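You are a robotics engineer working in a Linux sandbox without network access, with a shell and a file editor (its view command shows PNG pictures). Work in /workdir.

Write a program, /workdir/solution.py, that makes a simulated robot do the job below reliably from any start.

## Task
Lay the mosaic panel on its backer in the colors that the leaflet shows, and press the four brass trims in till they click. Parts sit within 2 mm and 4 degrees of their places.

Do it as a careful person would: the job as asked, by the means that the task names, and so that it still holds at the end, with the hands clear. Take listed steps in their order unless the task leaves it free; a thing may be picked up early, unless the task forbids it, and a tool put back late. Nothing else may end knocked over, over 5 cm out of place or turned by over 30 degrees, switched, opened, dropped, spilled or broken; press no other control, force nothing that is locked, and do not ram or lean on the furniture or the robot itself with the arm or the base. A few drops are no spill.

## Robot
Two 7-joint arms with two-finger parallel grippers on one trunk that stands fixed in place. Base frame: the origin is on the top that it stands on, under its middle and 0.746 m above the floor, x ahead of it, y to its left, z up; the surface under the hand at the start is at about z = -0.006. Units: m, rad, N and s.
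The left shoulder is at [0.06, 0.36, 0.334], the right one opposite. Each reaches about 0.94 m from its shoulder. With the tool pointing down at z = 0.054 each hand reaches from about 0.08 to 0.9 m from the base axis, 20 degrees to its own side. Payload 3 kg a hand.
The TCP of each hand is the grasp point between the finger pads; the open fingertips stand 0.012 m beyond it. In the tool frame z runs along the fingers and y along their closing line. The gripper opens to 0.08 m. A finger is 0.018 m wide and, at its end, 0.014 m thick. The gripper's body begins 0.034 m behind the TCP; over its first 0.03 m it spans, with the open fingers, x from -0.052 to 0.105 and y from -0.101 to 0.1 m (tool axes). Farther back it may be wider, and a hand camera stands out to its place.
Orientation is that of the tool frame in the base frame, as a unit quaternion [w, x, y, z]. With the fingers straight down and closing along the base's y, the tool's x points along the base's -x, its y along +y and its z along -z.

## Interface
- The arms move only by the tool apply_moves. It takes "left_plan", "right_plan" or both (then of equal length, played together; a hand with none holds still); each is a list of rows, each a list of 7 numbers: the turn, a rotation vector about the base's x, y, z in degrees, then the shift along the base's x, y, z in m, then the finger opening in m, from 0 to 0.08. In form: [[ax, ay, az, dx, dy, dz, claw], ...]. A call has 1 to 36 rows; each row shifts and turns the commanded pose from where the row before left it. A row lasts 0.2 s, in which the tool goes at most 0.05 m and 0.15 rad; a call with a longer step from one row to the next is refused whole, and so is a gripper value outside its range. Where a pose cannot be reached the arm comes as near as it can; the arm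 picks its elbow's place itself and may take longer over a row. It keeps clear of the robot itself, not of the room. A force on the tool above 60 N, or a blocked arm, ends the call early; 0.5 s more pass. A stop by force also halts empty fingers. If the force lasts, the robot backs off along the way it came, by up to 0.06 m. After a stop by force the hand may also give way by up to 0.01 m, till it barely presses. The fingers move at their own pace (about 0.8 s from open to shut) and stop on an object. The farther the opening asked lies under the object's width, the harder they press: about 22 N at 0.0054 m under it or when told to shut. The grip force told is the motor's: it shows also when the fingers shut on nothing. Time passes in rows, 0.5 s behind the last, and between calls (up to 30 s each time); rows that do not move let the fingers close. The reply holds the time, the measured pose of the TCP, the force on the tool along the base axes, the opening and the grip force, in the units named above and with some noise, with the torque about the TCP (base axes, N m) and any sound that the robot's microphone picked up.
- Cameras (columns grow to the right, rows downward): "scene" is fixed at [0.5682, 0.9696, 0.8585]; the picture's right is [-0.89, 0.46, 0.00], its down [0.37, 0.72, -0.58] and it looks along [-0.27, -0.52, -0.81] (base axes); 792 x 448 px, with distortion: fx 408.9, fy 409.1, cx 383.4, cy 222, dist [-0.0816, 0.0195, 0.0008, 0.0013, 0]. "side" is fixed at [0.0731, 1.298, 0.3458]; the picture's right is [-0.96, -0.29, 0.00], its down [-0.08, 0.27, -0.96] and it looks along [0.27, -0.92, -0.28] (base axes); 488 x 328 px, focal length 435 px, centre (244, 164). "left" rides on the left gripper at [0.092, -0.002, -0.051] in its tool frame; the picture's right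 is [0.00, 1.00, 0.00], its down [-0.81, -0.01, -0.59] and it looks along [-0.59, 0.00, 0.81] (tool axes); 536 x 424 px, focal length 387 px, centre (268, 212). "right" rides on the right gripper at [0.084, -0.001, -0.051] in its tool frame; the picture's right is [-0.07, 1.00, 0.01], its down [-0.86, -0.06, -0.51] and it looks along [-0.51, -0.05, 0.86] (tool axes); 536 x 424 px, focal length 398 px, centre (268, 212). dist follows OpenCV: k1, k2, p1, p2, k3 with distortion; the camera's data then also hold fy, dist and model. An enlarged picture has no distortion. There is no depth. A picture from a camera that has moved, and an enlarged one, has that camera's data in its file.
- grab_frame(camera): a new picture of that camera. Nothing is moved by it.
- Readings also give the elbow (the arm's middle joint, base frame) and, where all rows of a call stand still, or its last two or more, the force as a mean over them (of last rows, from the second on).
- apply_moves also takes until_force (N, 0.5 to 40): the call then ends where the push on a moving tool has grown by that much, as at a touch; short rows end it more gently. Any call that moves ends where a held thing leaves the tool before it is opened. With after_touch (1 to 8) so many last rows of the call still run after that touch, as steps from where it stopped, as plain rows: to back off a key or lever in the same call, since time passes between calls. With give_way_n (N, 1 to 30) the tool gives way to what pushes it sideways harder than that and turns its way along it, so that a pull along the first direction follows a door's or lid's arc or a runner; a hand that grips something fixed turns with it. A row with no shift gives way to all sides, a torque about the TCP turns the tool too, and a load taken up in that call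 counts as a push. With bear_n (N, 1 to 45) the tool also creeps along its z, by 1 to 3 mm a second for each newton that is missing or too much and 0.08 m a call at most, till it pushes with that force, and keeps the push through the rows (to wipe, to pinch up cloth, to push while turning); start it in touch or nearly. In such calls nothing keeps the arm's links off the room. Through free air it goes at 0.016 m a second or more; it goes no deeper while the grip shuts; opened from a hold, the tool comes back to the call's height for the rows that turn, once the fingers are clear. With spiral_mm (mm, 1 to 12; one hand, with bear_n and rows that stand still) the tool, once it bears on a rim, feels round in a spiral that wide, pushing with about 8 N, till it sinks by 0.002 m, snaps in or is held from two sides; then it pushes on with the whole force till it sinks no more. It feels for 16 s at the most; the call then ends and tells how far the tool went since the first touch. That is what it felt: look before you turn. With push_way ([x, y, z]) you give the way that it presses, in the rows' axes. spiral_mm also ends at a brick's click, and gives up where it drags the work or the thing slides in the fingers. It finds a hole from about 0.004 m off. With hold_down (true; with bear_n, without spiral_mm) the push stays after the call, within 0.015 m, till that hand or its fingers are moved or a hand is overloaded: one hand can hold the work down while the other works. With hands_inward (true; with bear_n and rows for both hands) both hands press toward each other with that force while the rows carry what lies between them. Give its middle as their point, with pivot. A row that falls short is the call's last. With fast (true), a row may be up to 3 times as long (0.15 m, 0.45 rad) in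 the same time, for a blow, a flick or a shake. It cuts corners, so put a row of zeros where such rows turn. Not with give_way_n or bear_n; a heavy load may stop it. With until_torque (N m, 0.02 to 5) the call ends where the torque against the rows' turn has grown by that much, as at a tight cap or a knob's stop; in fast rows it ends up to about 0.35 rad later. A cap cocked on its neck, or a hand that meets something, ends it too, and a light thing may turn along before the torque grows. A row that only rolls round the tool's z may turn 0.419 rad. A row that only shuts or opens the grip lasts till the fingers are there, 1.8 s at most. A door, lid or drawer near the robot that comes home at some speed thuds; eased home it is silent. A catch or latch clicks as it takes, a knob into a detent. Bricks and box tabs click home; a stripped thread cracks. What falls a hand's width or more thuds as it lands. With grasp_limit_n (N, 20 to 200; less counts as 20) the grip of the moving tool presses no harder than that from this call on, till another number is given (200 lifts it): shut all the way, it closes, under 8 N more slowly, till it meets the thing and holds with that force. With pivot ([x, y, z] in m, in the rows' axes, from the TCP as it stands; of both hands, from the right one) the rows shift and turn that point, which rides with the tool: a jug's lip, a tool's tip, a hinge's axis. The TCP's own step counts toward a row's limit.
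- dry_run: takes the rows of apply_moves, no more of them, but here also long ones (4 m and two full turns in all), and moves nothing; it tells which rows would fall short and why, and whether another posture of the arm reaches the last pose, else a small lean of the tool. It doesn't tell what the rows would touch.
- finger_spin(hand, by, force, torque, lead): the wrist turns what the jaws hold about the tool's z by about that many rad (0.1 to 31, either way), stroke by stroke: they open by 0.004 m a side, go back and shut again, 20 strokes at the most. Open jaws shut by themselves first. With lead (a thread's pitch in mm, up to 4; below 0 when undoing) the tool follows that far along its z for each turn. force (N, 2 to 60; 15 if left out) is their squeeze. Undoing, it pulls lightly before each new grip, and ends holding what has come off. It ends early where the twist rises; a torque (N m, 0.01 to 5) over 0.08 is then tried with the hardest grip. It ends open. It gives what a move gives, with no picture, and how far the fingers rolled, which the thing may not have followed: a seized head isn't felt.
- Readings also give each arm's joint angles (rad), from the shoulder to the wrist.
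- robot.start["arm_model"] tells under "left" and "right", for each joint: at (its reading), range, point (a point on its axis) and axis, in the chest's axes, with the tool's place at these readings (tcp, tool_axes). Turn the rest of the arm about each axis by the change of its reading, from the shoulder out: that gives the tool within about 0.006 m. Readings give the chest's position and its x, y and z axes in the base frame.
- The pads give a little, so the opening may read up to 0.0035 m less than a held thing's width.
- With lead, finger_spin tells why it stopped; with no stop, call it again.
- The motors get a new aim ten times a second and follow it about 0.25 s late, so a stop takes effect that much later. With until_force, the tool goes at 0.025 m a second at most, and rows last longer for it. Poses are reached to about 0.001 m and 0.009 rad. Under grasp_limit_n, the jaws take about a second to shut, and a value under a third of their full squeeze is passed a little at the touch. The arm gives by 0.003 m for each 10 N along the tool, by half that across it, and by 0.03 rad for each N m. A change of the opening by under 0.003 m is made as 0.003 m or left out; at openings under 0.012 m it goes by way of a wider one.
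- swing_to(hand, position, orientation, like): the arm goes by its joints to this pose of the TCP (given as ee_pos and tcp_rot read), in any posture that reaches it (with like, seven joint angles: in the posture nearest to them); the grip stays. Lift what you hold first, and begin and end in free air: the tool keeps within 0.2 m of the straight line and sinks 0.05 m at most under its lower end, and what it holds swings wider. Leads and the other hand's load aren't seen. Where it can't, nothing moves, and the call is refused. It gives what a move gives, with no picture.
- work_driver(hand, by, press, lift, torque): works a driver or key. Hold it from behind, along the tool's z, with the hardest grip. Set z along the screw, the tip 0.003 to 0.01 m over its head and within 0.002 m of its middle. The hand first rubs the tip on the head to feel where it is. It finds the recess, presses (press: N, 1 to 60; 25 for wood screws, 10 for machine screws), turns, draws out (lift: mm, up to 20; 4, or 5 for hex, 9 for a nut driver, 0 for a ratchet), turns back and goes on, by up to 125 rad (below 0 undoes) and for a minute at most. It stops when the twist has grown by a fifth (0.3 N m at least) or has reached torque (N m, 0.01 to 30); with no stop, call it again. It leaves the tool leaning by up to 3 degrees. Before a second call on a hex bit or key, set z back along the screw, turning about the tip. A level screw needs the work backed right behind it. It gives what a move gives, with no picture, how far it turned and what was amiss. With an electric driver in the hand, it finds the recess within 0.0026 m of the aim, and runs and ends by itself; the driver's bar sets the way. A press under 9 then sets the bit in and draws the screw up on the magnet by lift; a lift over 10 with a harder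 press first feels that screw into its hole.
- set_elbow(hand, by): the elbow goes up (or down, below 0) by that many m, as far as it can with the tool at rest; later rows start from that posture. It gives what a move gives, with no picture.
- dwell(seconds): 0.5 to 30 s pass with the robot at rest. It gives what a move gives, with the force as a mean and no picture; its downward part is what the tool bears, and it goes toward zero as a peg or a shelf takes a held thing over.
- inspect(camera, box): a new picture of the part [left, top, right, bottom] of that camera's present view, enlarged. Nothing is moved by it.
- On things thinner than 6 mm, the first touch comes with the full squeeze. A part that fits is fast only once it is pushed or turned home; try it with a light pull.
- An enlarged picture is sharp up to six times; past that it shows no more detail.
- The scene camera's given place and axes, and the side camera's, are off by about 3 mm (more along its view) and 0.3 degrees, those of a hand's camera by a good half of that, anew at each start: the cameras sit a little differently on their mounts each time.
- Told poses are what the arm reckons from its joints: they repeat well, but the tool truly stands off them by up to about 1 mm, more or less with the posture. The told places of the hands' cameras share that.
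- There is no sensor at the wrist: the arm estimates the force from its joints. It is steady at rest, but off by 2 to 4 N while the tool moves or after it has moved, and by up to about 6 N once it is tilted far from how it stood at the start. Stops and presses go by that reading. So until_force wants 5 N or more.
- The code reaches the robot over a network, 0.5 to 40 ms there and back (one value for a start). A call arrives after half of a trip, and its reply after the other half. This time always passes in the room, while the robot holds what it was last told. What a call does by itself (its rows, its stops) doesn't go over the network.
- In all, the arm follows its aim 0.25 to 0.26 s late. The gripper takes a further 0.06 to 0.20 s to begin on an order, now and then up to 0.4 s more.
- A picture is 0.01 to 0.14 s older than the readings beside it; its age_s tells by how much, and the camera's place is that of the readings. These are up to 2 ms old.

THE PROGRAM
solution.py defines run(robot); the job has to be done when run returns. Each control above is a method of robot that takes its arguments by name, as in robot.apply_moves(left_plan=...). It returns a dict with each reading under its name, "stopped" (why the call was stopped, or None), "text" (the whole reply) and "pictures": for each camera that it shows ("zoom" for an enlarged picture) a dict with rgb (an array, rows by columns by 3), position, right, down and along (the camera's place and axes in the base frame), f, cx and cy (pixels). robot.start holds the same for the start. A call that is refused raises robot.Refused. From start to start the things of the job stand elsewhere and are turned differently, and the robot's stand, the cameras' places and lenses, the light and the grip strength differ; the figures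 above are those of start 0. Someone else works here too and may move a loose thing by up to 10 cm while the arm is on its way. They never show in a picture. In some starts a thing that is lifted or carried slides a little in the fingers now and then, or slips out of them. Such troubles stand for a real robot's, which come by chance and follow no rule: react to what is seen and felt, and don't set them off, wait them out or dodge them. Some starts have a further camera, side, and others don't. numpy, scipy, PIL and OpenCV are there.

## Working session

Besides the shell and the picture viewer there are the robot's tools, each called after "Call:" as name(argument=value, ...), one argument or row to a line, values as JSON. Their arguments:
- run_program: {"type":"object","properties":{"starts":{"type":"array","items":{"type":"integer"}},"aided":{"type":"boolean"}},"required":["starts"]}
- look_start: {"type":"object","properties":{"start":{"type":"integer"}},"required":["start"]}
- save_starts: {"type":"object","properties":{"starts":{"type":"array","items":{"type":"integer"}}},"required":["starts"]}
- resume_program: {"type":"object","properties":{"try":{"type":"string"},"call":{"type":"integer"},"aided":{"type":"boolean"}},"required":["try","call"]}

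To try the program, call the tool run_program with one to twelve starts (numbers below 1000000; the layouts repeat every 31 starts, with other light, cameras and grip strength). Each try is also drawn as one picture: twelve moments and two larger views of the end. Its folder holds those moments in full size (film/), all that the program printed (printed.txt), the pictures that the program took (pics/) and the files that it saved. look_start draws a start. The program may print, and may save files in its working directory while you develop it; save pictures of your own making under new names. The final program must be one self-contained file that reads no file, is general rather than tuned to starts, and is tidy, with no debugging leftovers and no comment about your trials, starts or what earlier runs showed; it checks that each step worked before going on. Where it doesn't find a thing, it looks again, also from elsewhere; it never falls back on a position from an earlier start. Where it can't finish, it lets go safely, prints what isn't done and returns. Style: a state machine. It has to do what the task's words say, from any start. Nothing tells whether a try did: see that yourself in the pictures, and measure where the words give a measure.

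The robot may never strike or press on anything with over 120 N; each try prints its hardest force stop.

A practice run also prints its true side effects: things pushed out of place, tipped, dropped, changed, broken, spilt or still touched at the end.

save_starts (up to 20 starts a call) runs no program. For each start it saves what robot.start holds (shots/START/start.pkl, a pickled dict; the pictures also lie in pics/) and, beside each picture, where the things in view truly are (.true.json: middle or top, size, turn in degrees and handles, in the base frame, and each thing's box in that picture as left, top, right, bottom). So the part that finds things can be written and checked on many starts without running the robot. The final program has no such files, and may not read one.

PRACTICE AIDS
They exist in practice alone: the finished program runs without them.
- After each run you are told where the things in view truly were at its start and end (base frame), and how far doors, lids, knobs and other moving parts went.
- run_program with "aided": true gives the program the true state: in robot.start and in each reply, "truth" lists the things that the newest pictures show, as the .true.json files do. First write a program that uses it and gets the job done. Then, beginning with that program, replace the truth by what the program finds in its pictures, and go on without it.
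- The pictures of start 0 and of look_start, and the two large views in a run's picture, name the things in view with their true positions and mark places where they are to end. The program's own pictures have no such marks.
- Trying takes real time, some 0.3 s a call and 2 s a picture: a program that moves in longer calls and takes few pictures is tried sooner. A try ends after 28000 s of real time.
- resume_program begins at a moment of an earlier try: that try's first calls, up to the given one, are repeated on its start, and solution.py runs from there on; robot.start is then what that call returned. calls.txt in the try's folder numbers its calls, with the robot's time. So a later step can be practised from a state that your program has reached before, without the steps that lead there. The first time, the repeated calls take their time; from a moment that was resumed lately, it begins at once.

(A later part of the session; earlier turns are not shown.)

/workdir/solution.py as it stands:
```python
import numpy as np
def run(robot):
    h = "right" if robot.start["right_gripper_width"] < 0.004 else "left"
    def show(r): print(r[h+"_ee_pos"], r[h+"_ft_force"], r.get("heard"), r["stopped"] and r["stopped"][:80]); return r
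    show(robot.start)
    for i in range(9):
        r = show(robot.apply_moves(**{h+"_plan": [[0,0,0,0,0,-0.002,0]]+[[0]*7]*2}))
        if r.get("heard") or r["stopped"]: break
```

```bash
cd /workdir && cat src/b_kin.py; cat dbg.py; cat lg.sh; cat build.sh
```

```text
# --------------------------------------------------------------------------
# The arms
# --------------------------------------------------------------------------

TIP = 0.012                       # the fingertips stand this far beyond the TCP
FINGER_WIDE, FINGER_THICK = 0.018, 0.014
FULL_OPEN = 0.08
FINGER_TIPS = CORNERS * [FINGER_WIDE, FULL_OPEN + 2 * FINGER_THICK, 2 * TIP]

# The hand as balls (x, y, z, radius) in the tool frame: body, camera, side box, wrist, fingertips.
HAND_BALLS = np.array(
    [[x, y, z, 0.006] for x in (-0.024, 0.024) for y in np.linspace(-0.097, 0.097, 7) for z in (-0.04, -0.1, -0.15)]
    + [[0.098, 0, -0.063, 0.024], [0.06, 0, -0.08, 0.015], [-0.038, 0, -0.06, 0.024]]
    + [[0, 0, z, 0.052] for z in (-0.15, -0.2, -0.245)] + [[0, y, TIP, 0] for y in (-0.028, 0.028)])


def finger_boxes(tool, opening):
    """The pads and the shanks of both fingers."""
    parts = (((FINGER_THICK / 2, 0.003), (FINGER_WIDE, FINGER_THICK, 0.018)),
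             ((0.017, -0.02), (0.022, 0.022, 0.03)))
    return [Box(tool * Pose(np.array([0, side * (opening / 2 + y), z]), np.eye(3)), np.array(size))
            for (y, z), size in parts for side in (-1, 1)]


class ArmModel:
    """Kinematics and bulk of one arm; all methods work on batches of joint angles."""

    def __init__(self, model, chest):
        self.reference = np.array(model["at"])
        self.low, self.high = np.array(model["range"]).T
        self.points = chest.to_world(model["point"])
        axes = np.array(model["axis"]) @ chest.rot.T
        self.axes = axes / np.linalg.norm(axes, axis=1, keepdims=True)
        tool_rot = Rotation.from_matrix(np.array(model["tool_axes"]).T).as_matrix()
        self.tool = chest * Pose(np.array(model["tcp"]), tool_rot)
        self.shoulder = self.points[0]
        self.sense = np.sign(self.axes[0, 2])
        self.cross = np.cross(np.eye(3), self.axes[:, None, :])

    def forward(self, q):
        """Joint points, joint axes, tool position and tool rotation."""
        q = np.atleast_2d(q) - self.reference
        rot, shift = np.tile(np.eye(3), (len(q), 1, 1)), np.zeros((len(q), 3))
        points, axes = [], []
        for j, k in enumerate(self.cross):
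            points.append(rot @ self.points[j] + shift)
            axes.append(rot @ self.axes[j])
            angle = q[:, j, None, None]
            rot = rot @ (np.eye(3) + np.sin(angle) * k + (1 - np.cos(angle)) * (k @ k))
            shift = points[-1] - rot @ self.points[j]
        return np.stack(points, 1), np.stack(axes, 1), rot @ self.tool.pos + shift, rot @ self.tool.rot

    def pose_at(self, q):
        _, _, pos, rot = self.forward(q)
        return Pose(pos[0], rot[0])

    def solve(self, pos, rot, q, rounds=25, margin=0.04):
        """Joint angles near q that put the tool at pos and rot, and whether they do."""
        q = np.array(np.atleast_2d(q), float)
        for _ in range(rounds):
            points, axes, at, facing = self.forward(q)
            error = np.c_[pos - at, 0.3 * turn_vector(rot @ facing.transpose(0, 2, 1))]
            reached = np.abs(error).max(1) < 2e-4
            if reached.all():
                break
            jac = np.concatenate([np.cross(axes, at[:, None] - points), 0.3 * axes], 2)
            for _ in range(2):
                gram = jac.transpose(0, 2, 1) @ jac + 1e-4 * np.eye(6)
                step = (jac @ np.linalg.solve(gram, error[..., None]))[..., 0]
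                stuck = ((q <= self.low + margin) & (step < 0)) | ((q >= self.high - margin) & (step > 0))
                jac[stuck] = 0
            step *= 0.4 / np.maximum(0.4, np.abs(step).max(1, keepdims=True))
            q = np.clip(q + step, self.low + margin, self.high - margin)
        return q, reached

    def postures(self, pose):
        """The postures that reach a pose: elbow up, elbow swung out, and forearm rolled over for close work."""
        if np.linalg.norm((pose.pos - self.shoulder)[:2]) > 0.95:
            return np.zeros((0, 7))
        bearing = self.sense * np.arctan2(*(pose.pos - self.shoulder)[1::-1])
        middle = (self.low[6] + self.high[6]) / 2
        seeds = np.array([[bearing - 0.8 * s, 0.3 - 0.7 * abs(s), s, 2.2 + 0.4 * abs(s), 0.8 * s, 0.6, middle]
                          for s in (0, -0.6, 0.6, -1.3, 1.3)]
                         + [[bearing + 0.3 * np.sin(s), 0.3, 0.15 * s, 2.8, s, -0.1, middle]
                            for s in (-2.6, -2.0, -1.3, 1.3, 2.0, 2.6)])
        _, axes, _, rot = self.forward(seeds)
        seeds[:, 6] += wrap(pose.yaw - np.arctan2(rot[:, 1, 0], rot[:, 0, 0])) * np.sign(axes[:, 6, 2])
        q, reached = self.solve(pose.pos, pose.rot, seeds)
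        return q[reached]

    def strain(self, q):
        """How awkward postures are: twisted, stretched out or near the ends of the joints."""
        q = np.atleast_2d(q)
        slack = np.minimum(q - self.low, self.high - q)
        return (q[:, 2] ** 2 + 0.25 * q[:, 4] ** 2 + (np.clip(1 - slack / 0.25, 0, 1) ** 2).sum(1)
                + 2 * np.clip(1.2 - q[:, 3], 0, None))

    def balls(self, q, load):
        """Centres and radii of balls that cover the arm, then the hand; fingertips and load have no radius."""
        p, a, pos, rot = self.forward(q)
        forearm = p[:, 4] + a[:, 4] * np.sum((p[:, 3] - p[:, 4]) * a[:, 4], 1, keepdims=True) * 0.8
        links = ((p[:, 0] - 0.072 * a[:, 1], p[:, 0] + 0.072 * a[:, 1], 3, 0.064),
                 (p[:, 0], p[:, 2], 5, 0.064),
                 (p[:, 3] - 0.058 * a[:, 3], p[:, 3] + 0.058 * a[:, 3], 3, 0.06),
                 (forearm, p[:, 4], 6, 0.06),
                 (p[:, 4] - 0.075 * a[:, 5], p[:, 4] + 0.075 * a[:, 5], 2, 0.066))
        centres = [np.linspace(start, end, n, axis=1) for start, end, n, _ in links]
        hand = np.vstack([HAND_BALLS, np.pad(load.corners(), ((0, 0), (0, 1)))]) if load else HAND_BALLS
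        radii = np.concatenate([[r] * n for _, _, n, r in links] + [hand[:, 3]])
        return np.concatenate(centres + [pos[:, None] + hand[:, :3] @ rot.transpose(0, 2, 1)], 1), radii

    def foot_balls(self):
        """Balls (x, y, z, radius) that cover the arm's fixed column and the space that the robot keeps round it."""
        foot = np.array([[0, 0, 0.02, 0.11], [-0.06, 0, 0.02, 0.128], [0, 0, 0.07, 0.108], [0, 0, 0.12, 0.104],
                         [0, 0, 0.17, 0.098], [0, 0, 0.22, 0.09], [0, 0, 0.28, 0.095]])
        return foot + [*self.shoulder[:2], 0, 0]




# ---- development hook ----
import pickle, time as _time
np.set_printoptions(precision=4, suppress=True, linewidth=200)
_REC, _JOB, _SW, _SAY, _N, _TRUTH = [], [], [], [], [0], [None]
_STOP = 25
_DROP = 0.0
_LIMIT = 4000
def _t():
    return max(a.reply["time_s"] for a in _JOB[0].arms)
_F = open("log.txt", "w", buffering=1)
_print = print
def print(*a):
    _print(*a, file=_F)
    if not str(a[0])[0].isdigit() and not str(a[0]).startswith(" "): _SAY.append(("%.0f " % _t() + " ".join(map(str, a)))[:60])
def _log(*a):
    print("   ", *a)
def _wrap(owner, name, after):
    f = owner[name] if isinstance(owner, dict) else getattr(owner, name)
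    def g(*a, **k):
        r = f(*a, **k); after(r, *a, **k); return r
    g.__name__ = name
    if isinstance(owner, dict): owner[name] = g
    else: setattr(owner, name, g)
def _pp(p): return (p.pos.copy(), p.rot.copy())
def _bx(b): return (*_pp(b.pose), b.size.copy())
def _snap(v, arm):
    j = _JOB[0]
    v.n = len(_REC)
    _REC.append(dict(state=_JOB[1], hand=arm.name, rgb=v.rgb.astype(np.uint8), told=_pp(v.told), pose=_pp(v.pose), f=v.focal, c=v.centre,
                     blockers=[_bx(b) for b in v.blockers], tool=_pp(arm.pose), load=arm.load and _bx(arm.load), t=_t(),
                     backer=j.backer and (*_pp(j.backer.pose), j.backer.scale), filled=[s.filled for s in j.slots],
                     slot=j.move and j.move.slot and j.slots.index(j.move.slot), part=j.move and j.move.part and _bx(j.move.part.box),
                     mat_tint=j.mat_tint, truth=_TRUTH[0], asks=[]))
_wrap(Arm, "snap", _snap)
def _take(r, arm, reply):
    if reply.get("heard") or (r and "as much as was asked" not in str(r)): _log("heard", reply.get("heard"), "| stopped", str(r)[:70])
_wrap(Arm, "take", _take)
_wrap(Arm, "touch", lambda r, arm, low: _log("touch %.1f over table, %.1f over lowest" % ((r - arm.room.table) / MM, (r - low) / MM)))
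def _fb(r, view, backer, *a):
    _log("#%d backer %.2f d" % (view.n, r[1]), ((r[0].pose.pos - backer.pose.pos) / MM).round(1), "%.2f deg" % np.degrees(wrap(r[0].pose.yaw - backer.pose.yaw)))
_wrap(globals(), "fit_backer", lambda *a: _JOB[1] in ("place", "find") or _fb(*a))
_wrap(globals(), "locate_backer", _fb)
def _fx(r, view, box, *a):
    _log("#%d box %.2f d" % (view.n, r[1]), (box.pose.to_local(r[0].pose.pos) / MM).round(1), np.degrees(turn_vector(box.pose.rot.T @ r[0].pose.rot)).round(1))
_wrap(globals(), "fit_box", lambda r, views, *a: _JOB[1] in ("pick", "drag") and _fx(r, views[0], *a))
_wrap(globals(), "fit_held", _fx)
def _fs(r, views, greys, size, colour, middle, radius, seats, possible):
    j = _JOB[0]; solids = [j.backer.box.shifted(-RIB_HIGH * UP), *j.laid(), *(part.box for part in j.parts)]
    _REC[-1]["asks"].append(dict(views=[v.n for v in views], greys=greys, size=size, colour=colour, middle=middle, radius=radius, solids=[_bx(b) for b in solids]))
    b = r[0]
    _log("#%d stray" % views[-1].n, colour, "%.0f %.2f" % (size[0] / MM, r[1]), b and ((b.pose.pos - middle[2] * UP).round(3), "yaw %.0f tilt %.0f h %.0f" % (np.degrees(b.pose.yaw), np.degrees(b.pose.tilt), b.size[2] / MM)))
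    for t in _TRUTH[0] or []:
        if colour in t["name"] and abs(max(t["size"]) - size[0]) < 0.008 and np.linalg.norm(t["centre"] - middle) < 0.15: _log("  true", (t["centre"] - middle[2] * UP).round(3), t["yaw"], t["tilt"])
_wrap(globals(), "find_stray", _fs)
_wrap(Job, "check_grip", lambda r, j: _JOB[1] == "pick" and _log("width %.1f" % ((j.move.arm.width - grip_span(j.move.goal, j.move.grip)) / MM)))
def _lift(r, j, box):
    a = j.move.arm
    if "trim" in j.move.part.kind: _log("lifted along %.3f width %.1f" % (j.move.grip.pos[0], a.width / MM), "F", np.round(a.reply[a.name + "_ft_force"], 1), "T", np.round(a.reply[a.name + "_torque"], 2))
_wrap(Job, "lift", _lift)
def _state(name):
    f = getattr(Job, name)
    def g(j):
        _JOB[:] = [j, name]
        print("%6.1f %s" % (_t(), name)) if name not in ("choose", "search") else None
        t = _time.process_time()
        if name == "let_go":
            _N[0] += 1
            if _N[0] >= _STOP or _t() > _LIMIT: j.setbacks = 99
        try: r = f(j)
        except Setback:
            if name == "choose": _dump(j, "stuck.pkl")
            raise
        if name == "choose" and j.move:
            m = j.move; box = m.part.box if m.part else j.backer.box
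            print("%6.1f CHOOSE" % _t(), m.arm.name, r.__name__, m.slot, m.part and m.part.kind, box.pose.pos[:2].round(3), (m.goal.pose.pos - box.pose.pos)[:2].round(3),
                  "lean %.0f cost %.1f cpu %.1f" % (np.degrees(m.grip.tilt), m.cost, _time.process_time() - t))
        if name == "gauge":
            _log("backer", j.backer.pose.pos, "%.2f deg scale %.4f" % (np.degrees(j.backer.pose.yaw), j.backer.scale), [(a.mount.pos / MM).round(1) for a in j.arms])
        if name == "survey":
            _log("parts %d of %d, cpu %.1f" % (len(j.parts), len(j.open_slots()), _time.process_time() - t))
            if len(j.open_slots()) == 19 and not hasattr(j, "_lay"):
                j._lay = 1; _dump(j, "lay.pkl")
        return r
    g.__name__ = name
    setattr(Job, name, g)
def _dump(j, name):
    pickle.dump(dict(foot=(j.room.foot_y, j.room.foot_x), backer=(*j.backer.pose.pos, j.backer.pose.yaw, j.backer.scale), filled=[s.filled for s in j.slots], ends=j.room.ends, bench=j.bench.pose.pos,
                     parts=[(p.kind, p.colour, *p.box.pose.pos, p.box.pose.yaw) for p in j.parts]), open(name, "wb"))
for _n in "clear find scout gauge survey search regain choose pick fish put drag shove tip_over hand_over place seat latch inspect let_go finish".split():
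    if hasattr(Job, _n): _state(_n)
class _Robot:
    def __init__(s, r): s._r = r; s.rng = np.random.default_rng(int(r.start["pictures"]["scene"]["rgb"].sum())); s.load = None; s.n = 0
    def __getattr__(s, n): return getattr(s._r, n)
    def grab_frame(s, **k):
        r = s._r.grab_frame(**k); _TRUTH[0] = r.get("truth"); return r
    def swing_to(s, **k):
        j = _JOB[0]; arm = j.arms[HANDS.index(k["hand"])]; q0 = arm.joints
        drop = False
        if _DROP and arm.load and arm.load is not s.load and _JOB[1] in ("place", "put") and not j.move.part.stray and j.setbacks == 0 and np.linalg.norm((j.move.goal.pose.pos - k["position"])[:2]) < 0.03:
            s.load = arm.load
            if drop := s.rng.uniform() < _DROP:
                q = k["like"] + (q0 - k["like"]) * s.rng.uniform(0.1, 0.85) ** 2; p = arm.model.pose_at(q); x, y, z, w = Rotation.from_matrix(p.rot).as_quat().tolist()
                k.update(position=p.pos.tolist(), orientation=[w, x, y, z], like=q.tolist())
        e = dict(t=_t(), q0=q0, other=arm.other.joints, **k); _SW.append(e)
        try:
            r = s._r.swing_to(**k)
        except s._r.Refused as x:
            e["refused"] = str(x); _log("REFUSED", k["hand"], np.round(k["position"], 3), np.round(k["like"], 2), str(x)[:100]); raise
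        e["q1"] = np.array(r[k["hand"] + "_joint angles"]); e["text"] = r["text"]
        if drop:
            s._r.apply_moves(**{k["hand"] + "_plan": [[0, 0, 0, 0, 0, 0, min(0.08, arm.width + 0.004)]]})
            r = dict(s._r.apply_moves(**{k["hand"] + "_plan": [[0, 0, 0, 0, 0, 0, 0]]})); r["stopped"] = "injected drop"
        return r
def run(robot):
    try:
        Job(_Robot(robot)).run()
    finally:
        for e in _REC: e["rgb"] = cv2.imencode(".png", e["rgb"])[1]
        pickle.dump(_REC, open("rec.pkl", "wb")); pickle.dump(_SW, open("sw.pkl", "wb"))
        _print(len(_SAY), "; ".join(_SAY[-3:]))
#!/bin/bash
# usage: lg.sh run [from] [to]  -- compact log
awk -v a=${2:-0} -v b=${3:-99999} '{ if ($1 ~ /^[0-9]+\.[0-9]$/) t=$1; if (t+0>=a && t+0<=b) print }' runs/$1/log.txt | grep -v "REFUSED\| regain$\| let_go$\| pick$\| place$\| seat$\| put$\| drag$\| fish$\| shove$" | sed 's/array(//; s/  */ /g' | cut -c1-130
#!/bin/bash
# usage: build.sh [drop rate] [stop]
cd /workdir; cat src/*.py dbg.py | sed "s/^_DROP = .*/_DROP = ${1:-0.0}/; s/^_STOP = .*/_STOP = ${2:-25}/" > solution.py; python -c "import solution"; python -m pyflakes solution.py 2>/dev/null | head
```

```bash
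cd /workdir && ./lg.sh 034_start1 | grep -v "backer 0\.[89]\|touch\|width\| box 0\.[6-9]" | head -150
```

```text
 0.0 clear
 11.2 find
 17.3 scout
 41.1 gauge
 backer [ 0.3547 -0.1208 -0.006 ] -92.74 deg scale 0.9858 [[ 1.1, 3.1, -0.4]), array([-1.7, -0.5, -4.7])]
 104.8 survey
 parts 19 of 19, cpu 7.9
 146.8 FORCE long tile left [ 0.318 0.092 -0.001] [True, True]
 160.2 hand_over
 advanced right [ 0.2733 -0.1243 0.1387] F [-0.2 1. 0.2] w 0.0347 
 wanted [ 0.2735 -0.1237 0.1385]
 advanced left [ 0.291 -0.0224 0.189 ] F [ 0.5 -1.7 -1.8] w 0.0291 
 #26 stray white 97 0.80 ([0.331, 0.089, 0.012]), 'yaw 87 tilt 4 h 23')
 true [0.436 0.084 0.005] 67.0 0
 true [0.331 0.089 0.011] -93.0 90
 230.5 CHOOSE right fish None long tile [0.331 0.089] [-0.001 0. ] lean 0 cost 0.1 cpu 0.1
 240.6 tip_over
 advanced right [0.2807 0.0921 0.0856] F [1.3 1.2 0.3] w 0.0159 
 #29 stray white 97 0.97 ([0.331, 0.089, 0.006]), 'yaw 88 tilt 4 h 10')
 true [0.436 0.084 0.005] 67.0 0
 true [0.331 0.089 0.005] -92.0 180
 286.5 FORCE short trim right [ 0.221 -0.383 0.002] [True, False]
 306.0 hand_over
 advanced left [ 0.334 -0.116 0.1408] F [-1.5 -3.2 0. ] w 0.0347 
 wanted [ 0.3342 -0.116 0.1404]
 advanced right [ 0.2298 -0.1016 0.1908] F [1.5 1.2 0.5] w 0.0181 
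put: there is no free way for the arm
 #35 stray brass 129 0.97 ([0.19 , 0.229, 0.006]), 'yaw 87 tilt 4 h 12')
 hand_overs 19 upside down 7
 401.1 CHOOSE left fish None short trim [0.19 0.229] [ 0.11 -0.32] lean 0 cost 6.7 cpu 1.4
 428.2 hand_over
 advanced right [ 0.3417 -0.0965 0.1396] F [1.4 1.1 2.6] w 0.0352 
 wanted [ 0.342 -0.0965 0.1397]
 advanced left [ 0.2579 -0.0354 0.1895] F [-0.2 -2.5 -1.2] w 0.022 
 #40 stray brass 129 0.94 ([0.19 , 0.229, 0.007]), 'yaw 88 tilt 9 h 16')
 485.1 FORCE long trim right [ 0.237 -0.105 0.002] [False, False]
 503.4 hand_over
 advanced left [ 0.2583 -0.0837 0.1402] F [ 1.3 -2.4 -2.4] w 0.0349 
 wanted [ 0.258 -0.0844 0.1404]
 advanced right [ 0.3411 -0.1482 0.1901] F [0. 0.5 0.6] w 0.0181 
 #45 stray brass 255 0.97 ([ 0.231, -0.109, 0.006]), 'yaw 87 tilt 3 h 12')
 hand_overs 38 upside down 19
 570.5 CHOOSE left fish None long trim [ 0.231 -0.109] [0.069 0.018] lean 0 cost 5.1 cpu 1.9
fish: the long trim was not caught
 #49 stray brass 255 0.97 ([ 0.212, -0.165, 0.006]), 'yaw 87 tilt 1 h 12')
 hand_overs 38 upside down 19
 621.9 CHOOSE left fish None long trim [ 0.212 -0.165] [0.088 0.074] lean 0 cost 5.3 cpu 1.6
 647.6 hand_over
 advanced right [ 0.3412 -0.0978 0.1395] F [-1.2 -0.6 2.4] w 0.035 
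 wanted [ 0.342 -0.0965 0.1397]
 advanced left [ 0.2582 -0.0345 0.1903] F [-0.4 -2.2 -2.1] w 0.0222 
 #54 stray brass 255 0.97 ([ 0.209, -0.131, 0.008]), 'yaw 88 tilt 6 h 16')
 719.5 survey
 parts 19 of 19, cpu 7.0
 763.2 CHOOSE right pick brass short trim of step 7 short trim [ 0.284 -0.451] [0.078 0.452] lean 0 cost 3.5 cpu 0.1
 heard snap | stopped stopped in row 11 (right hand): the force on the tool changed by as mu
 811.7 latch
 817.1 CHOOSE right pick None short trim [0.189 0.23 ] [ 0.101 -0.64 ] lean 0 cost 3.0 cpu 1.3
 846.9 CHOOSE right pick brass short trim of step 7 short trim [ 0.29 -0.411] [0.06 0.169] lean 0 cost 3.3 cpu 0.1
pick: the hand has no room there
 #65 backer 0.76 d [ 0. 1.9 -0. ] -0.07 deg
 #68 stray brass 129 0.96 ([ 0.29 , -0.41 , 0.007]), 'yaw 87 tilt 3 h 16')
 900.9 CHOOSE right pick brass short trim of step 7 short trim [ 0.29 -0.41] [0.059 0.17 ] lean 0 cost 3.6 cpu 0.1
pick: the hand has no room there
 #70 backer 0.78 d [ 0. -0. -0.] -0.00 deg
 #73 stray brass 129 0.94 ([ 0.291, -0.41 , 0.008]), 'yaw 87 tilt 2 h 16')
 957.6 survey
 parts 18 of 18, cpu 6.6
 993.9 CHOOSE right pick brass short trim of step 7 short trim [ 0.291 -0.41 ] [0.059 0.17 ] lean 0 cost 3.6 cpu 0.1
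pick: the hand has no room there
 #81 backer 0.79 d [ 0.1 0.1 -0. ] -0.00 deg
 #84 stray brass 129 0.94 ([ 0.29 , -0.41 , 0.007]), 'yaw 87 tilt 3 h 16')
1051.6 survey
 parts 18 of 18, cpu 7.3
1090.5 CHOOSE right pick brass short trim of step 7 short trim [ 0.291 -0.411] [0.058 0.171] lean 0 cost 3.6 cpu 0.1
pick: the hand has no room there
 #92 backer 0.79 d [ 0. -0.2 -0. ] 0.03 deg
 #95 stray brass 129 0.96 ([ 0.291, -0.41 , 0.008]), 'yaw 87 tilt 1 h 16')
1149.0 survey
 parts 18 of 18, cpu 7.0
1186.9 CHOOSE right pick brass short trim of step 7 short trim [ 0.292 -0.41 ] [0.058 0.17 ] lean 0 cost 3.5 cpu 0.1
pick: the hand has no room there
 #103 backer 0.76 d [-0.3 0.1 -0. ] -0.01 deg
 #106 stray brass 129 0.96 ([ 0.291, -0.41 , 0.008]), 'yaw 87 tilt 3 h 16')
1240.5 survey
 parts 18 of 18, cpu 7.0
1277.6 CHOOSE right pick brass short trim of step 7 short trim [ 0.291 -0.41 ] [0.059 0.17 ] lean 0 cost 3.6 cpu 0.1
pick: the hand has no room there
 #114 backer 0.77 d [ 0.2 -0.1 -0. ] -0.01 deg
 #117 stray brass 129 0.96 ([ 0.29 , -0.41 , 0.007]), 'yaw 87 tilt 4 h 16')
1338.4 survey
 parts 18 of 18, cpu 7.8
1380.3 CHOOSE right pick brass short trim of step 7 short trim [ 0.291 -0.41 ] [0.059 0.17 ] lean 0 cost 3.6 cpu 0.1
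pick: the hand has no room there
 #125 backer 0.77 d [-0. 0. -0.] 0.02 deg
 #128 stray brass 129 0.97 ([ 0.291, -0.411, 0.008]), 'yaw 87 tilt 2 h 16')
1431.7 survey
 parts 18 of 18, cpu 8.1
1469.6 CHOOSE right pick brass short trim of step 7 short trim [ 0.292 -0.41 ] [0.058 0.17 ] lean 0 cost 3.5 cpu 0.1
pick: the hand has no room there
 #136 backer 0.79 d [ 0.1 0.2 -0. ] -0.04 deg
 #139 stray brass 129 0.97 ([ 0.291, -0.41 , 0.007]), 'yaw 87 tilt 2 h 16')
1529.5 survey
 parts 18 of 18, cpu 8.4
1568.7 CHOOSE right pick brass short trim of step 7 short trim [ 0.291 -0.411] [0.059 0.17 ] lean 0 cost 3.6 cpu 0.1
pick: the hand has no room there
 #147 backer 0.78 d [ 0.1 -0. -0. ] 0.01 deg
 #150 stray brass 129 0.95 ([ 0.291, -0.41 , 0.008]), 'yaw 87 tilt 1 h 16')
1630.0 survey
 parts 18 of 18, cpu 7.8
1669.2 CHOOSE right pick brass short trim of step 7 short trim [ 0.291 -0.411] [0.059 0.17 ] lean 0 cost 3.6 cpu 0.1
pick: the hand has no room there
 #158 backer 0.77 d [-0.2 0.1 -0. ] 0.01 deg
 #161 stray brass 129 0.97 ([ 0.291, -0.41 , 0.008]), 'yaw 87 tilt 1 h 16')
1726.6 survey
 parts 18 of 18, cpu 8.5
1765.4 CHOOSE right pick brass short trim of step 7 short trim [ 0.291 -0.41 ] [0.059 0.17 ] lean 0 cost 3.6 cpu 0.1
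pick: the hand has no room there
 #169 backer 0.79 d [ 0.3 -0.3 -0. ] -0.02 deg
 #172 stray brass 129 0.95 ([ 0.291, -0.411, 0.008]), 'yaw 87 tilt 4 h 16')
1827.8 survey
 parts 18 of 18, cpu 7.4
1868.4 CHOOSE right pick brass short trim of step 7 short trim [ 0.291 -0.41 ] [0.059 0.17 ] lean 0 cost 3.6 cpu 0.1
pick: the hand has no room there
 #180 backer 0.76 d [-0.1 0.3 -0. ] 0.02 deg
 #183 stray brass 129 0.96 ([ 0.291, -0.41 , 0.008]), 'yaw 87 tilt 3 h 16')
1920.5 survey
 parts 18 of 18, cpu 8.1
1958.5 CHOOSE right pick brass short trim of step 7 short trim [ 0.29 -0.41] [0.059 0.17 ] lean 0 cost 3.6 cpu 0.1
pick: the hand has no room there
 #191 backer 0.77 d [-0.2 -0.2 0. ] -0.01 deg
 #194 stray brass 129 0.96 ([ 0.291, -0.411, 0.008]), 'yaw 87 tilt 0 h 16')
2017.7 survey
 parts 18 of 18, cpu 8.6
2057.6 CHOOSE right pick brass short trim of step 7 short trim [ 0.291 -0.41 ] [0.059 0.17 ] lean 0 cost 3.6 cpu 0.1
pick: the hand has no room there
2074.8 finish
Not done: brass short trim of step 7, brass long trim of step 8, brass long trim of step 8, white long tile of step 2, black short
```

```bash
cd /workdir; ./lg.sh 034_start1 815 960; ls runs/034_start1; cat src/f_find.py
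```

```text
 817.1 CHOOSE right pick None short trim [0.189 0.23 ] [ 0.101 -0.64 ] lean 0 cost 3.0 cpu 1.3
 #63 box 0.97 d [ 1.4 0.1 -0. ] [-0. 0. 0.1]
 touch 0.5 over table, 6.5 over lowest
 lifted along -0.026 width 11.3 F [-1.2 2.2 -1.7] T [-0.33 -0.17 0.01]
 width -0.5
 touch 2.3 over table, 8.1 over lowest
 846.9 CHOOSE right pick brass short trim of step 7 short trim [ 0.29 -0.411] [0.06 0.169] lean 0 cost 3.3 cpu 0.1
 #64 box 0.97 d [ 0.1 -0.7 -0. ] [ 0. -0. -0.4]
pick: the hand has no room there
 #65 backer 0.76 d [ 0. 1.9 -0. ] -0.07 deg
 #68 stray brass 129 0.96 ([ 0.29 , -0.41 , 0.007]), 'yaw 87 tilt 3 h 16')
 900.9 CHOOSE right pick brass short trim of step 7 short trim [ 0.29 -0.41] [0.059 0.17 ] lean 0 cost 3.6 cpu 0.1
 #69 box 0.96 d [ 1.9 -0.2 -0. ] [-0. -0. -0.3]
pick: the hand has no room there
 #70 backer 0.78 d [ 0. -0. -0.] -0.00 deg
 #73 stray brass 129 0.94 ([ 0.291, -0.41 , 0.008]), 'yaw 87 tilt 2 h 16')
 957.6 survey
 parts 18 of 18, cpu 6.6
calls.txt
film
film.png
lay.pkl
log.txt
pics
printed.txt
rec.pkl
solution.py
sw.pkl
def find_stands(views, backer):
    """The line where the mat ends at the feet of the stands, as arrays of y and x."""
    step, (x, y, table) = 3 * MM, backer.pose.pos
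    points = grid(flat_pose(x + 0.14, y, table, 0), 0.16, 0.54, step)
    feet = []
    for view in views:
        shade = np.log((view.colours(points) + 1) / mat_colour(view, backer))
        other = (shade[..., 0] - shade[..., 1] > 0.12) | (np.abs(shade[..., 1]) > 0.5)
        seen = view.sees(points, [backer.box])
        stand = ndimage.binary_opening(ndimage.binary_fill_holes(other & seen), np.ones((16, 16)))
        first = stand.argmax(1)
        before = np.arange(len(first)), np.maximum(first - 2, 0)
        feet.append(np.where((first > 2) & view.sees(points[before]), points[0, first, 0], np.nan))
    feet = np.array(feet)
    known = np.isfinite(feet).any(0)
    if known.sum() < 30:
        raise Setback("the leaflet stands were not seen")
    foot_y, foot_x = points[known, 0, 1], np.nanmedian(feet[:, known], 0)
    slope = np.median((foot_x[25:] - foot_x[:-25]) / (foot_y[25:] - foot_y[:-25]))
    beyond = foot_x - slope * foot_y
    beyond = np.clip(ndimage.median_filter(beyond, 15), *np.median(beyond) + [-0.04, 0.04])
    foot_y, beyond = np.r_[y - 2, foot_y, y + 2], np.pad(ndimage.minimum_filter(beyond, 25), 1, "minimum")
    return foot_y, slope * foot_y + beyond - step


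def find_ends(views, backer, room):
    """Where this job's place ends along the table: just beyond a blue tape, or with none, well beyond the parts."""
    points = grid(backer.pose.shifted([-0.06, 0, 0]), 0.58, 0.1, 4 * MM)
    tape = []
    for view in views:
        red, green, blue = np.log((view.colours(points) + 1) / mat_colour(view, backer)).transpose(2, 0, 1)
        tape.extend(room.along(points[(blue - green > 0.14) & (blue > red) & view.sees(points)]))
    middle, ends = room.along(backer.pose.pos), []
    for side in (-1, 1):
        far = [side * (at - middle) for at in tape if side * (at - middle) > 0.3]
        ends.append(middle + side * (np.median(far) + 0.045 if len(far) > 80 else 0.58))
    return ends


def mat_colour(view, backer):
    x, y, table = aim_point(view, backer.pose.pos[2])
    area = grid(flat_pose(min(x + 0.1, backer.pose.pos[0] - 0.06), y, table, 0), 0.14, 0.25, 0.01).reshape(-1, 3)
    colour = view.usual_colour(area[np.abs(area[:, 1] - backer.pose.pos[1]) < 0.47], [backer.box])
    if colour is None:
        raise Setback("the mat is out of sight")
    return colour


def colour_gap(tint, pattern):
    """How unlike two colours are. Lightness counts little, as gloss changes it."""
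    red, green, blue = np.subtract(tint, pattern)
    return float(np.linalg.norm([red - green, green - blue, (red + green + blue) / 10]))


def is_colour(tint, colour):
    """Whether a tint is near that of a colour, and nearer to it than to the others and to the backer's grey."""
    gap = colour_gap(tint, TINTS[colour])
    return gap < 0.4 and all(gap < colour_gap(tint, other) + 0.04 for other in (*TINTS.values(), (1, 1, 1)))


def top_colour(view, box):
    return view.usual_colour(grid(box.pose * flat_pose(0, 0, box.size[2] / 2, 0), *box.size[:2] * 0.35, 2 * MM))


def flank_colour(view, box):
    """The colour of the long side of a box that faces the camera, or None."""
    _, y, z = box.pose.to_local(view.pose.pos)
    points = np.linspace([-0.4, np.sign(y) / 2, 0.15], [0.4, np.sign(y) / 2, 0.15], 20) * box.size
    return view.usual_colour(box.pose.to_world(points)) if abs(y) > 0.25 * z else None


def find_parts(view, sizes, middle, radius, grey, wanted, least=0.55):
    """The parts that lie on the level of the point middle and within radius of it, where wanted(box) allows them."""
    parts, high = [], np.mean([size[2] for size in sizes.values()])
    for score, kind, pose in rectangles(view, middle + high * UP, radius, sizes, 2 * MM, 0.12, least):
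        box = Box(pose.raised(sizes[kind][2] / 2 - high), sizes[kind])
        if wanted(box) and all(box.gap(part.box) > -4 * MM for part in parts):
            box, fit = fit_box([view], box, 4 * MM, (5 * MM, 5 * MM, FIXED, FIXED, FIXED, 0.1))
            colour = top_colour(view, box)
            if score + fit > 2.27 * least and colour is not None:
                parts.append(Part(kind, box, tint=colour / grey, score=score + fit))
    return parts


def lying_shapes(view, size, middle, radius):
    """Rough boxes, with scores, for a part near a point of the table: on its bottom or side, at several heights."""
    eye = view.pose.pos
    boxes = [(shape, bottom + shape[2]) for shape in (size, size[[0, 2, 1]]) for bottom in np.arange(4) * 8 * MM]
    nearness = [1 - top / (eye - middle)[2] for _, top in boxes]
    outlines = {key: shape / nearness[key] for key, (shape, _) in enumerate(boxes)}
    for score, key, pose in rectangles(view, middle, radius, outlines, 2 * MM, 0.12, 0.3):
        shape = boxes[key][0]
        yield score, Box(Pose(eye + nearness[key] * (pose.pos - eye) - shape[2] / 2 * UP, pose.rot), shape)


def can_rest(box, solids, table, slack):
    """Whether a box lies on the table or on one of the solids: neither in them nor in the air, give or take slack."""
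    def sunk(by):
        points = grid(box.pose * flat_pose(0, 0, -box.size[2] / 2, 0), *box.size[:2] / 2 - 3 * MM, 3 * MM) - by * UP
        return points[..., 2].min() < table or any(solid.contains(points).any() for solid in solids)

    return not sunk(-slack) and (sunk(RIB_HIGH) or sunk(RIB_HIGH + slack))


def find_stray(views, greys, size, colour, middle, radius, seats, possible):
    """A part that may have fallen anyhow, even into one of the seats, out of views from several sides.

    Gives its box and a score; possible(box, slack) tells where a part can lie.
    """
    faces = [top_colour] + [flank_colour] * (colour == "black")      # a glossy black top can look just like the backer

    def likely(box, slack):
        tints = [seen / grey for view, grey in zip(views, greys) for face in faces
                 if (seen := face(view, box)) is not None]
        return tints and is_colour(min(tints, key=sum), colour) and possible(box, slack)

    def fit(guess, reach):
        box, score = fit_box(views, guess, reach, (5 * MM, 5 * MM, 6 * MM, 0.3, 0.01 / size[0], 0.1))
        return box, score - 0.4 * max(0.0, box.pose.tilt - 0.1)

    guesses = sorted((guess for view in views for guess in lying_shapes(view, size, middle, radius)),
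                     key=lambda guess: -guess[0])
    fits = [fit(box, 6 * MM) for box in itertools.islice((box for _, box in guesses if likely(box, 9 * MM)), 40)]
    fits += [fit(seat, 3 * MM) for seat in seats if np.linalg.norm(seat.pose.pos - middle) < radius]
    return max((found for found in fits if likely(found[0], 3 * MM)), key=lambda found: found[1], default=(None, 0))


def fallen_part(kind, colour, box, table):
    """The part in a box that find_stray gave. Of its roll only as much is kept as a hand can follow."""
    flat = box.levelled()
    if flat.bottom < table + 2.5 * MM:
        part = Part(kind, flat.shifted((table - flat.bottom) * UP), colour)
        return replace(part, stray=part.on_side)
    roll = np.arcsin(box.pose.rot[2, 1])
    excess = roll - np.clip(roll, -0.22, 0.22)
    pose = box.pose.nudged([0, 0, -abs(excess) * box.size[1] / 2, -excess, 0, 0])
    return Part(kind, Box(pose, box.size), colour, stray=True)


def merge_parts(sightings, slots):
    """One part for each of the slots that it can fill, out of sightings that may repeat or contradict each other."""
    parts = []
    for part in sorted(sightings, key=lambda part: -part.score):
        same = next((other for other in parts if part.box.gap(other.box) < -4 * MM), None)
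        if same is None:
            parts.append(part)
        elif same.kind == part.kind:
            same.tint = min(same.tint, part.tint, key=sum)
    cost = np.array([[colour_gap(part.tint, TINTS[slot.colour]) - 0.2 * part.score if part.kind == slot.kind else 9
                      for slot in slots] for part in parts]).reshape(len(parts), len(slots))
    pairs = [(i, j) for i, j in zip(*linear_sum_assignment(np.minimum(cost, 0))) if cost[i, j] < 0]
    return [replace(parts[i], colour=slots[j].colour) for i, j in pairs]


def brass_frames(rgb):
    """The corners, clockwise, of the closed brass frames in a picture."""
    rgb = cv2.GaussianBlur(rgb, (0, 0), 0.7) / np.percentile(rgb, 97, (0, 1))
    brass = (rgb[..., :2].min(2) - rgb[..., 2] > 0.24 * rgb.max(2) + 0.02).astype(np.uint8)
    brass = cv2.morphologyEx(brass, cv2.MORPH_CLOSE, np.ones((5, 5)))
    frames = []
    for contour in cv2.findContours(brass, cv2.RETR_EXTERNAL, cv2.CHAIN_APPROX_SIMPLE)[0]:
        hull = cv2.convexHull(contour)
        if cv2.contourArea(contour) > max(1500, 0.85 * cv2.contourArea(hull), 0.035 * cv2.arcLength(hull, True) ** 2):
            corners = cv2.approxPolyN(hull, 4).reshape(4, 2).astype(np.float32)
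            frames.append(corners if cv2.contourArea(corners, True) > 0 else corners[::-1])
    return frames


def read_figure(rgb, corners):
    """The rows of (kind, colour) in the leaflet's figure of the finished panel, or None if it is unclear."""
    margin, half = 30, (FIELD / 2 + (CHANNEL + SIZES["long trim"][1]) / 2) / MM
    middle = half + margin
    upright = np.float32(middle + half * [[-1, -1], [1, -1], [1, 1], [-1, 1]])
    turned = np.array([cv2.warpPerspective(rgb, cv2.getPerspectiveTransform(np.roll(corners, k, 0), upright),
                                           (2 * middle).astype(int)) for k in range(4)])

    def patch(figure, left, top, right, bottom):
        (left, top), (right, bottom) = np.round(middle + [[left, top], [right, bottom]]).astype(int)
        return figure[top:bottom, left:right]

    def mark(figure):
        red, green, blue = patch(figure, -25, half[1], 25, half[1] + 18).mean(1).T
        return np.max(red - green - np.abs(green - blue))

    figure = max(turned / np.percentile(turned[0], 80, (0, 1)), key=mark)
    layouts = [kinds for count in (3, 4) for kinds in itertools.product(TILES, repeat=count)
               if abs(sum(SIZES[kind][0] + JOINT for kind in kinds) - FIELD[0]) < MM]

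    def reading(number, kinds):
        row, worst, y = [], 0.0, (number - ROWS // 2) * ROW_PITCH / MM
        joints = (np.cumsum([0] + [SIZES[kind][0] + JOINT for kind in kinds]) - FIELD[0] / 2) / MM
        for kind, (left, right) in zip(kinds, itertools.pairwise(joints)):
            inks = np.median(patch(figure, left + 9, y - 4, right - 9, y + 4), 0)
            gap, colour = min((max(colour_gap(ink, INKS[colour]) for ink in inks), colour) for colour in INKS)
            row.append((kind, colour))
            worst = max(worst, gap)
        return worst, tuple(row)

    gaps, rows = zip(*(min(reading(number, kinds) for kinds in layouts) for number in range(ROWS)))
    return rows if max(gaps) < 0.16 and mark(figure) > 0.02 else None


def read_leaflet(view):
    """The readings of all figures of the finished panel that a view shows."""
    return [rows for corners in brass_frames(view.rgb) if (rows := read_figure(view.rgb, corners))]
```

```bash
cd /workdir && cat dev.py tplan.py dbg_side.py
```

```text
import glob,pickle,sys,time
exec(''.join(open(f).read() for f in sorted(glob.glob('/workdir/src/*.py'))))
np.set_printoptions(precision=4,suppress=True,linewidth=200)
I=Pose(np.zeros(3),np.eye(3))
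def rpose(r,h):
    w,x,y,z=r[h+'_tcp_rot']; return Pose(np.array(r[h+'_ee_pos']),Rotation.from_quat([x,y,z,w]).as_matrix())
def load(d):
    D=pickle.load(open(d+'/data.pkl','rb')); V=[]
    for e in D['data']:
        h=e['hand']; t=rpose(e['reply'],h)
        v=View(e['pic'],I,[b.grown(0.003) for b in finger_boxes(t,e['reply'][h+'_gripper_width'])]); v.tag=e['tag']; v.hand=h; v.tool=t; V.append(v)
    return V,D['truth']
def draw(view,found=(),boxes=(),k=1):
    im=cv2.resize(view.rgb[:,:,::-1].astype(np.uint8),None,fx=k,fy=k,interpolation=cv2.INTER_CUBIC)
    for s in found:
        if s.view is view:
            for p,w in zip(s.pixels,s.weights): cv2.circle(im,tuple(np.round((p*k-.5)*16).astype(int).tolist()),20,(0,int(255*w),int(255*(1-w))),-1,cv2.LINE_AA,4)
    for b in boxes:
        c=view.project(b.corners())*k-.5
        if np.abs(c).max()>5000: continue
        for i,j in itertools.combinations(range(8),2):
            if np.count_nonzero(CORNERS[i]+CORNERS[j])==2: cv2.line(im,tuple(np.round(c[i]*16).astype(int).tolist()),tuple(np.round(c[j]*16).astype(int).tolist()),(255,0,255),1,cv2.LINE_AA,4)
    return im
def mont(ims,cols,name='m1.png'):
    h=max(i.shape[0] for i in ims); w=max(i.shape[1] for i in ims)
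    ims=[cv2.copyMakeBorder(i,0,h-i.shape[0],0,w-i.shape[1],0) for i in ims]
    while len(ims)%cols: ims.append(ims[0]*0)
    cv2.imwrite('/workdir/'+name,np.vstack([np.hstack(ims[i:i+cols]) for i in range(0,len(ims),cols)]))
RUNS=sorted(glob.glob('/workdir/runs/00[78]*'))
K={'s':'short tile','m':'medium tile','l':'long tile'}; C={'wh':'white','bl':'black','br':'brown','gr':'green'}
_w='lwh sbl mbr mgr lbr swh sbr mwh lbl lgr mbl sbr mbr sgr lwh'.split()
ROWS0=[[(K[w[0]],C[w[1:]]) for w in _w[3*i:3*i+3]] for i in range(5)]
def loadcal(d):
    V,T=load(d); C=pickle.load(open('/workdir/cal.pkl','rb'))
    for v in V:
        if (d,v.hand) in C: v.pose=v.told*Pose(*C[d,v.hand][:2])
    c=C[d,'left']
    return V,T,Backer(Pose(*c[2:4]),c[4])
class Stub:
    def __init__(s,i): s.start=pickle.load(open(f'/workdir/shots/{i}/start.pkl','rb'))
def arms(i,foot=0.5):
    room=Room(); room.foot_x[:]=foot; r=Stub(i); A=[Arm(r,h,room) for h in HANDS]; A[0].other,A[1].other=A[1],A[0]; return A
def rawrec(d): return pickle.load(open(f'/workdir/runs/{d}/rec.pkl','rb'))
bx=lambda b: b and Box(Pose(b[0],b[1]),b[2])
def recs(d,only=None):
    R=rawrec(d) if isinstance(d,str) else d; V=[]
    bx=lambda b: b and Box(Pose(b[0],b[1]),b[2])
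    for n in only or range(len(R)):
        e=R[n]
        r=e['told'][1]
        v=View(dict(rgb=cv2.imdecode(e['rgb'],1),position=e['told'][0],right=r[:,0],down=r[:,1],along=r[:,2],f=e['f'],cx=e['c'][0],cy=e['c'][1]),I,[bx(b) for b in e['blockers']])
        v.pose=Pose(*e['pose']); v.n=n; v.state=e['state']; v.hand=e['hand']; v.tool=Pose(*e['tool']); v.load=bx(e['load']); v.t=e['t']; v.part=bx(e['part'])
        v.backer=e['backer'] and Backer(Pose(*e['backer'][:2]),e['backer'][2]); v.slots=make_slots(ROWS0); v.truth=e['truth']; v.mat_tint=e['mat_tint']
        for s,f in zip(v.slots,e['filled']): s.filled=f
        v.slot=None if e['slot'] is None else v.slots[e['slot']]
        V.append(v)
    return V
from dev import *
L=pickle.load(open('lay.pkl','rb'))
for f in sorted(glob.glob('runs/*/lay.pkl')): L[int(f.split('start')[1].split('/')[0])%31]=pickle.load(open(f,'rb'))
def world(i):
    l=L[i]; A=arms(i if i<21 else 0); room=A[0].room; room.foot_y,room.foot_x=l['foot']; b=Backer(flat_pose(*l['backer'][:4]),l['backer'][4]); room.table=b.pose.pos[2]; room.ends=l.get("ends",room.along(b.pose.pos)+np.array([-0.465,0.58]))
    P=[Part(p[0],Box(flat_pose(*p[2:]),SIZES[p[0]]*b.scale),p[1]) for p in l['parts']]
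    return A,b,P,Box(flat_pose(0.37,b.pose.pos[1]+0.03,room.table,0),np.array([0.5,0.8,0]))
def sim(A,b,P,bench,verbose=True):
    S=make_slots(ROWS0); b0=b; n=0; T=time.time()
    for k in range(70):
        o=[s for s in S if not s.filled]
        if not o: break
        t=time.time()
        try: m=Planner(A,b,[],P,bench).next_move([s for s in o if s.step==o[0].step])
        except Setback as e: print('  FAIL',[str(s) for s in o if s.step==o[0].step],e,'%.1fs'%(time.time()-t)); break
        box=m.part.box if m.part else b.box
        if not m.slot:
            n+=1
            if verbose: print('  step',o[0].step,m.arm.name,'drag' if m.drags else 'carry',m.part and (m.part.colour+' '+m.part.kind),box.pose.pos[:2].round(3),(m.goal.pose.pos-box.pose.pos)[:2].round(3),'lean %.0f along %.3f cost %.1f %.1fs'%(np.degrees(m.grip.tilt),m.grip.to_world(TIP*UP)[0],m.cost,time.time()-t))
        if m.slot: m.slot.filled=True; P.remove(m.part)
        elif m.part: m.part.box=m.goal
        else: b=Backer(b.pose.shifted(m.goal.pose.pos-box.pose.pos),b.scale)
    print('  extra',n,'left',len(o),'%.0fs'%(time.time()-T))
if __name__=='__main__':
  for i in (map(int,sys.argv[1:]) if sys.argv[1:] else sorted(L)):
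    w=world(i); print(i,w[1].pose.pos,'gap %.3f'%w[0][0].room.stand_gap(w[1].box),len(w[2])); sim(*w)

_TODO = ["long tile", "short trim", "long trim"]
_UPV = [None]
def _roll(m): return m.then.goal.pose.rot @ m.then.part.box.pose.rot.T @ m.goal.pose.rot @ m.part.box.pose.rot.T
_ho = Planner.hand_overs
def _ho2(pl, part, n):
    M = list(_ho(pl, part, n))
    if n > 1: return M
    F = [m for m in M if _UPV[0] is not None and (_roll(m) @ _UPV[0])[2] < -0.5]
    _log("hand_overs", len(M), "upside down", len(F))
    return F or M
Planner.hand_overs = _ho2
_choose = Job.choose
def choose(j):
    if list(map(float, j.robot.start["left_ee_pos"])) not in [[0.555, 0.0223, 0.3171], [0.0685, 0.7795, 0.2999]]: return _choose(j)
    if j.slots[0].kind in TILES:
        j.slots = j.slots[15:] + j.slots[:15]
    if all(s.filled for s in j.slots[:4]): return j.finish
    if _TODO and not j.missing() and not any(p.stray for p in j.parts):
        kind = _TODO.pop(0)
        pl = Planner(j.arms, j.backer, j.laid(), j.parts, j.bench)
        j.move = easiest(m for p in j.parts if p.kind == kind for m in _ho(pl, p, 1))
        if j.move:
            j.move = replace(j.move, then=replace(j.move.then, goal=Box(j.move.then.goal.pose.raised((j.move.then.part.box.size[2] - j.move.then.goal.size[2]) / 2), j.move.then.part.box.size)))
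            j.move.part.stray = j.move.then.part.stray = True
            _UPV[0] = _roll(j.move) @ UP
            print("%6.1f FORCE" % _t(), kind, j.move.arm.name, j.move.part.box.pose.pos.round(3), [bool(m.grip.rot[0,0]*m.grip.pos[0]>0) for m in (j.move, j.move.then)])
            return j.fish
    return _choose(j)
Job.choose = choose
def _adv(r, arm, by):
    _log("advanced", arm.name, arm.pose.pos.round(4), "F", np.round(arm.reply[arm.name + "_ft_force"], 1), "w", arm.width, arm.reply["text"][:0])
    if by > 0:
        m = _JOB[0].move.then; _log("  wanted", (m.part.box.pose * m.grip * flat_pose(0, 0, 0.75 * m.part.box.size[2], 0)).pos.round(4)); arm.snap(); arm.other.snap()
_wrap(Arm, "advance", _adv)
```

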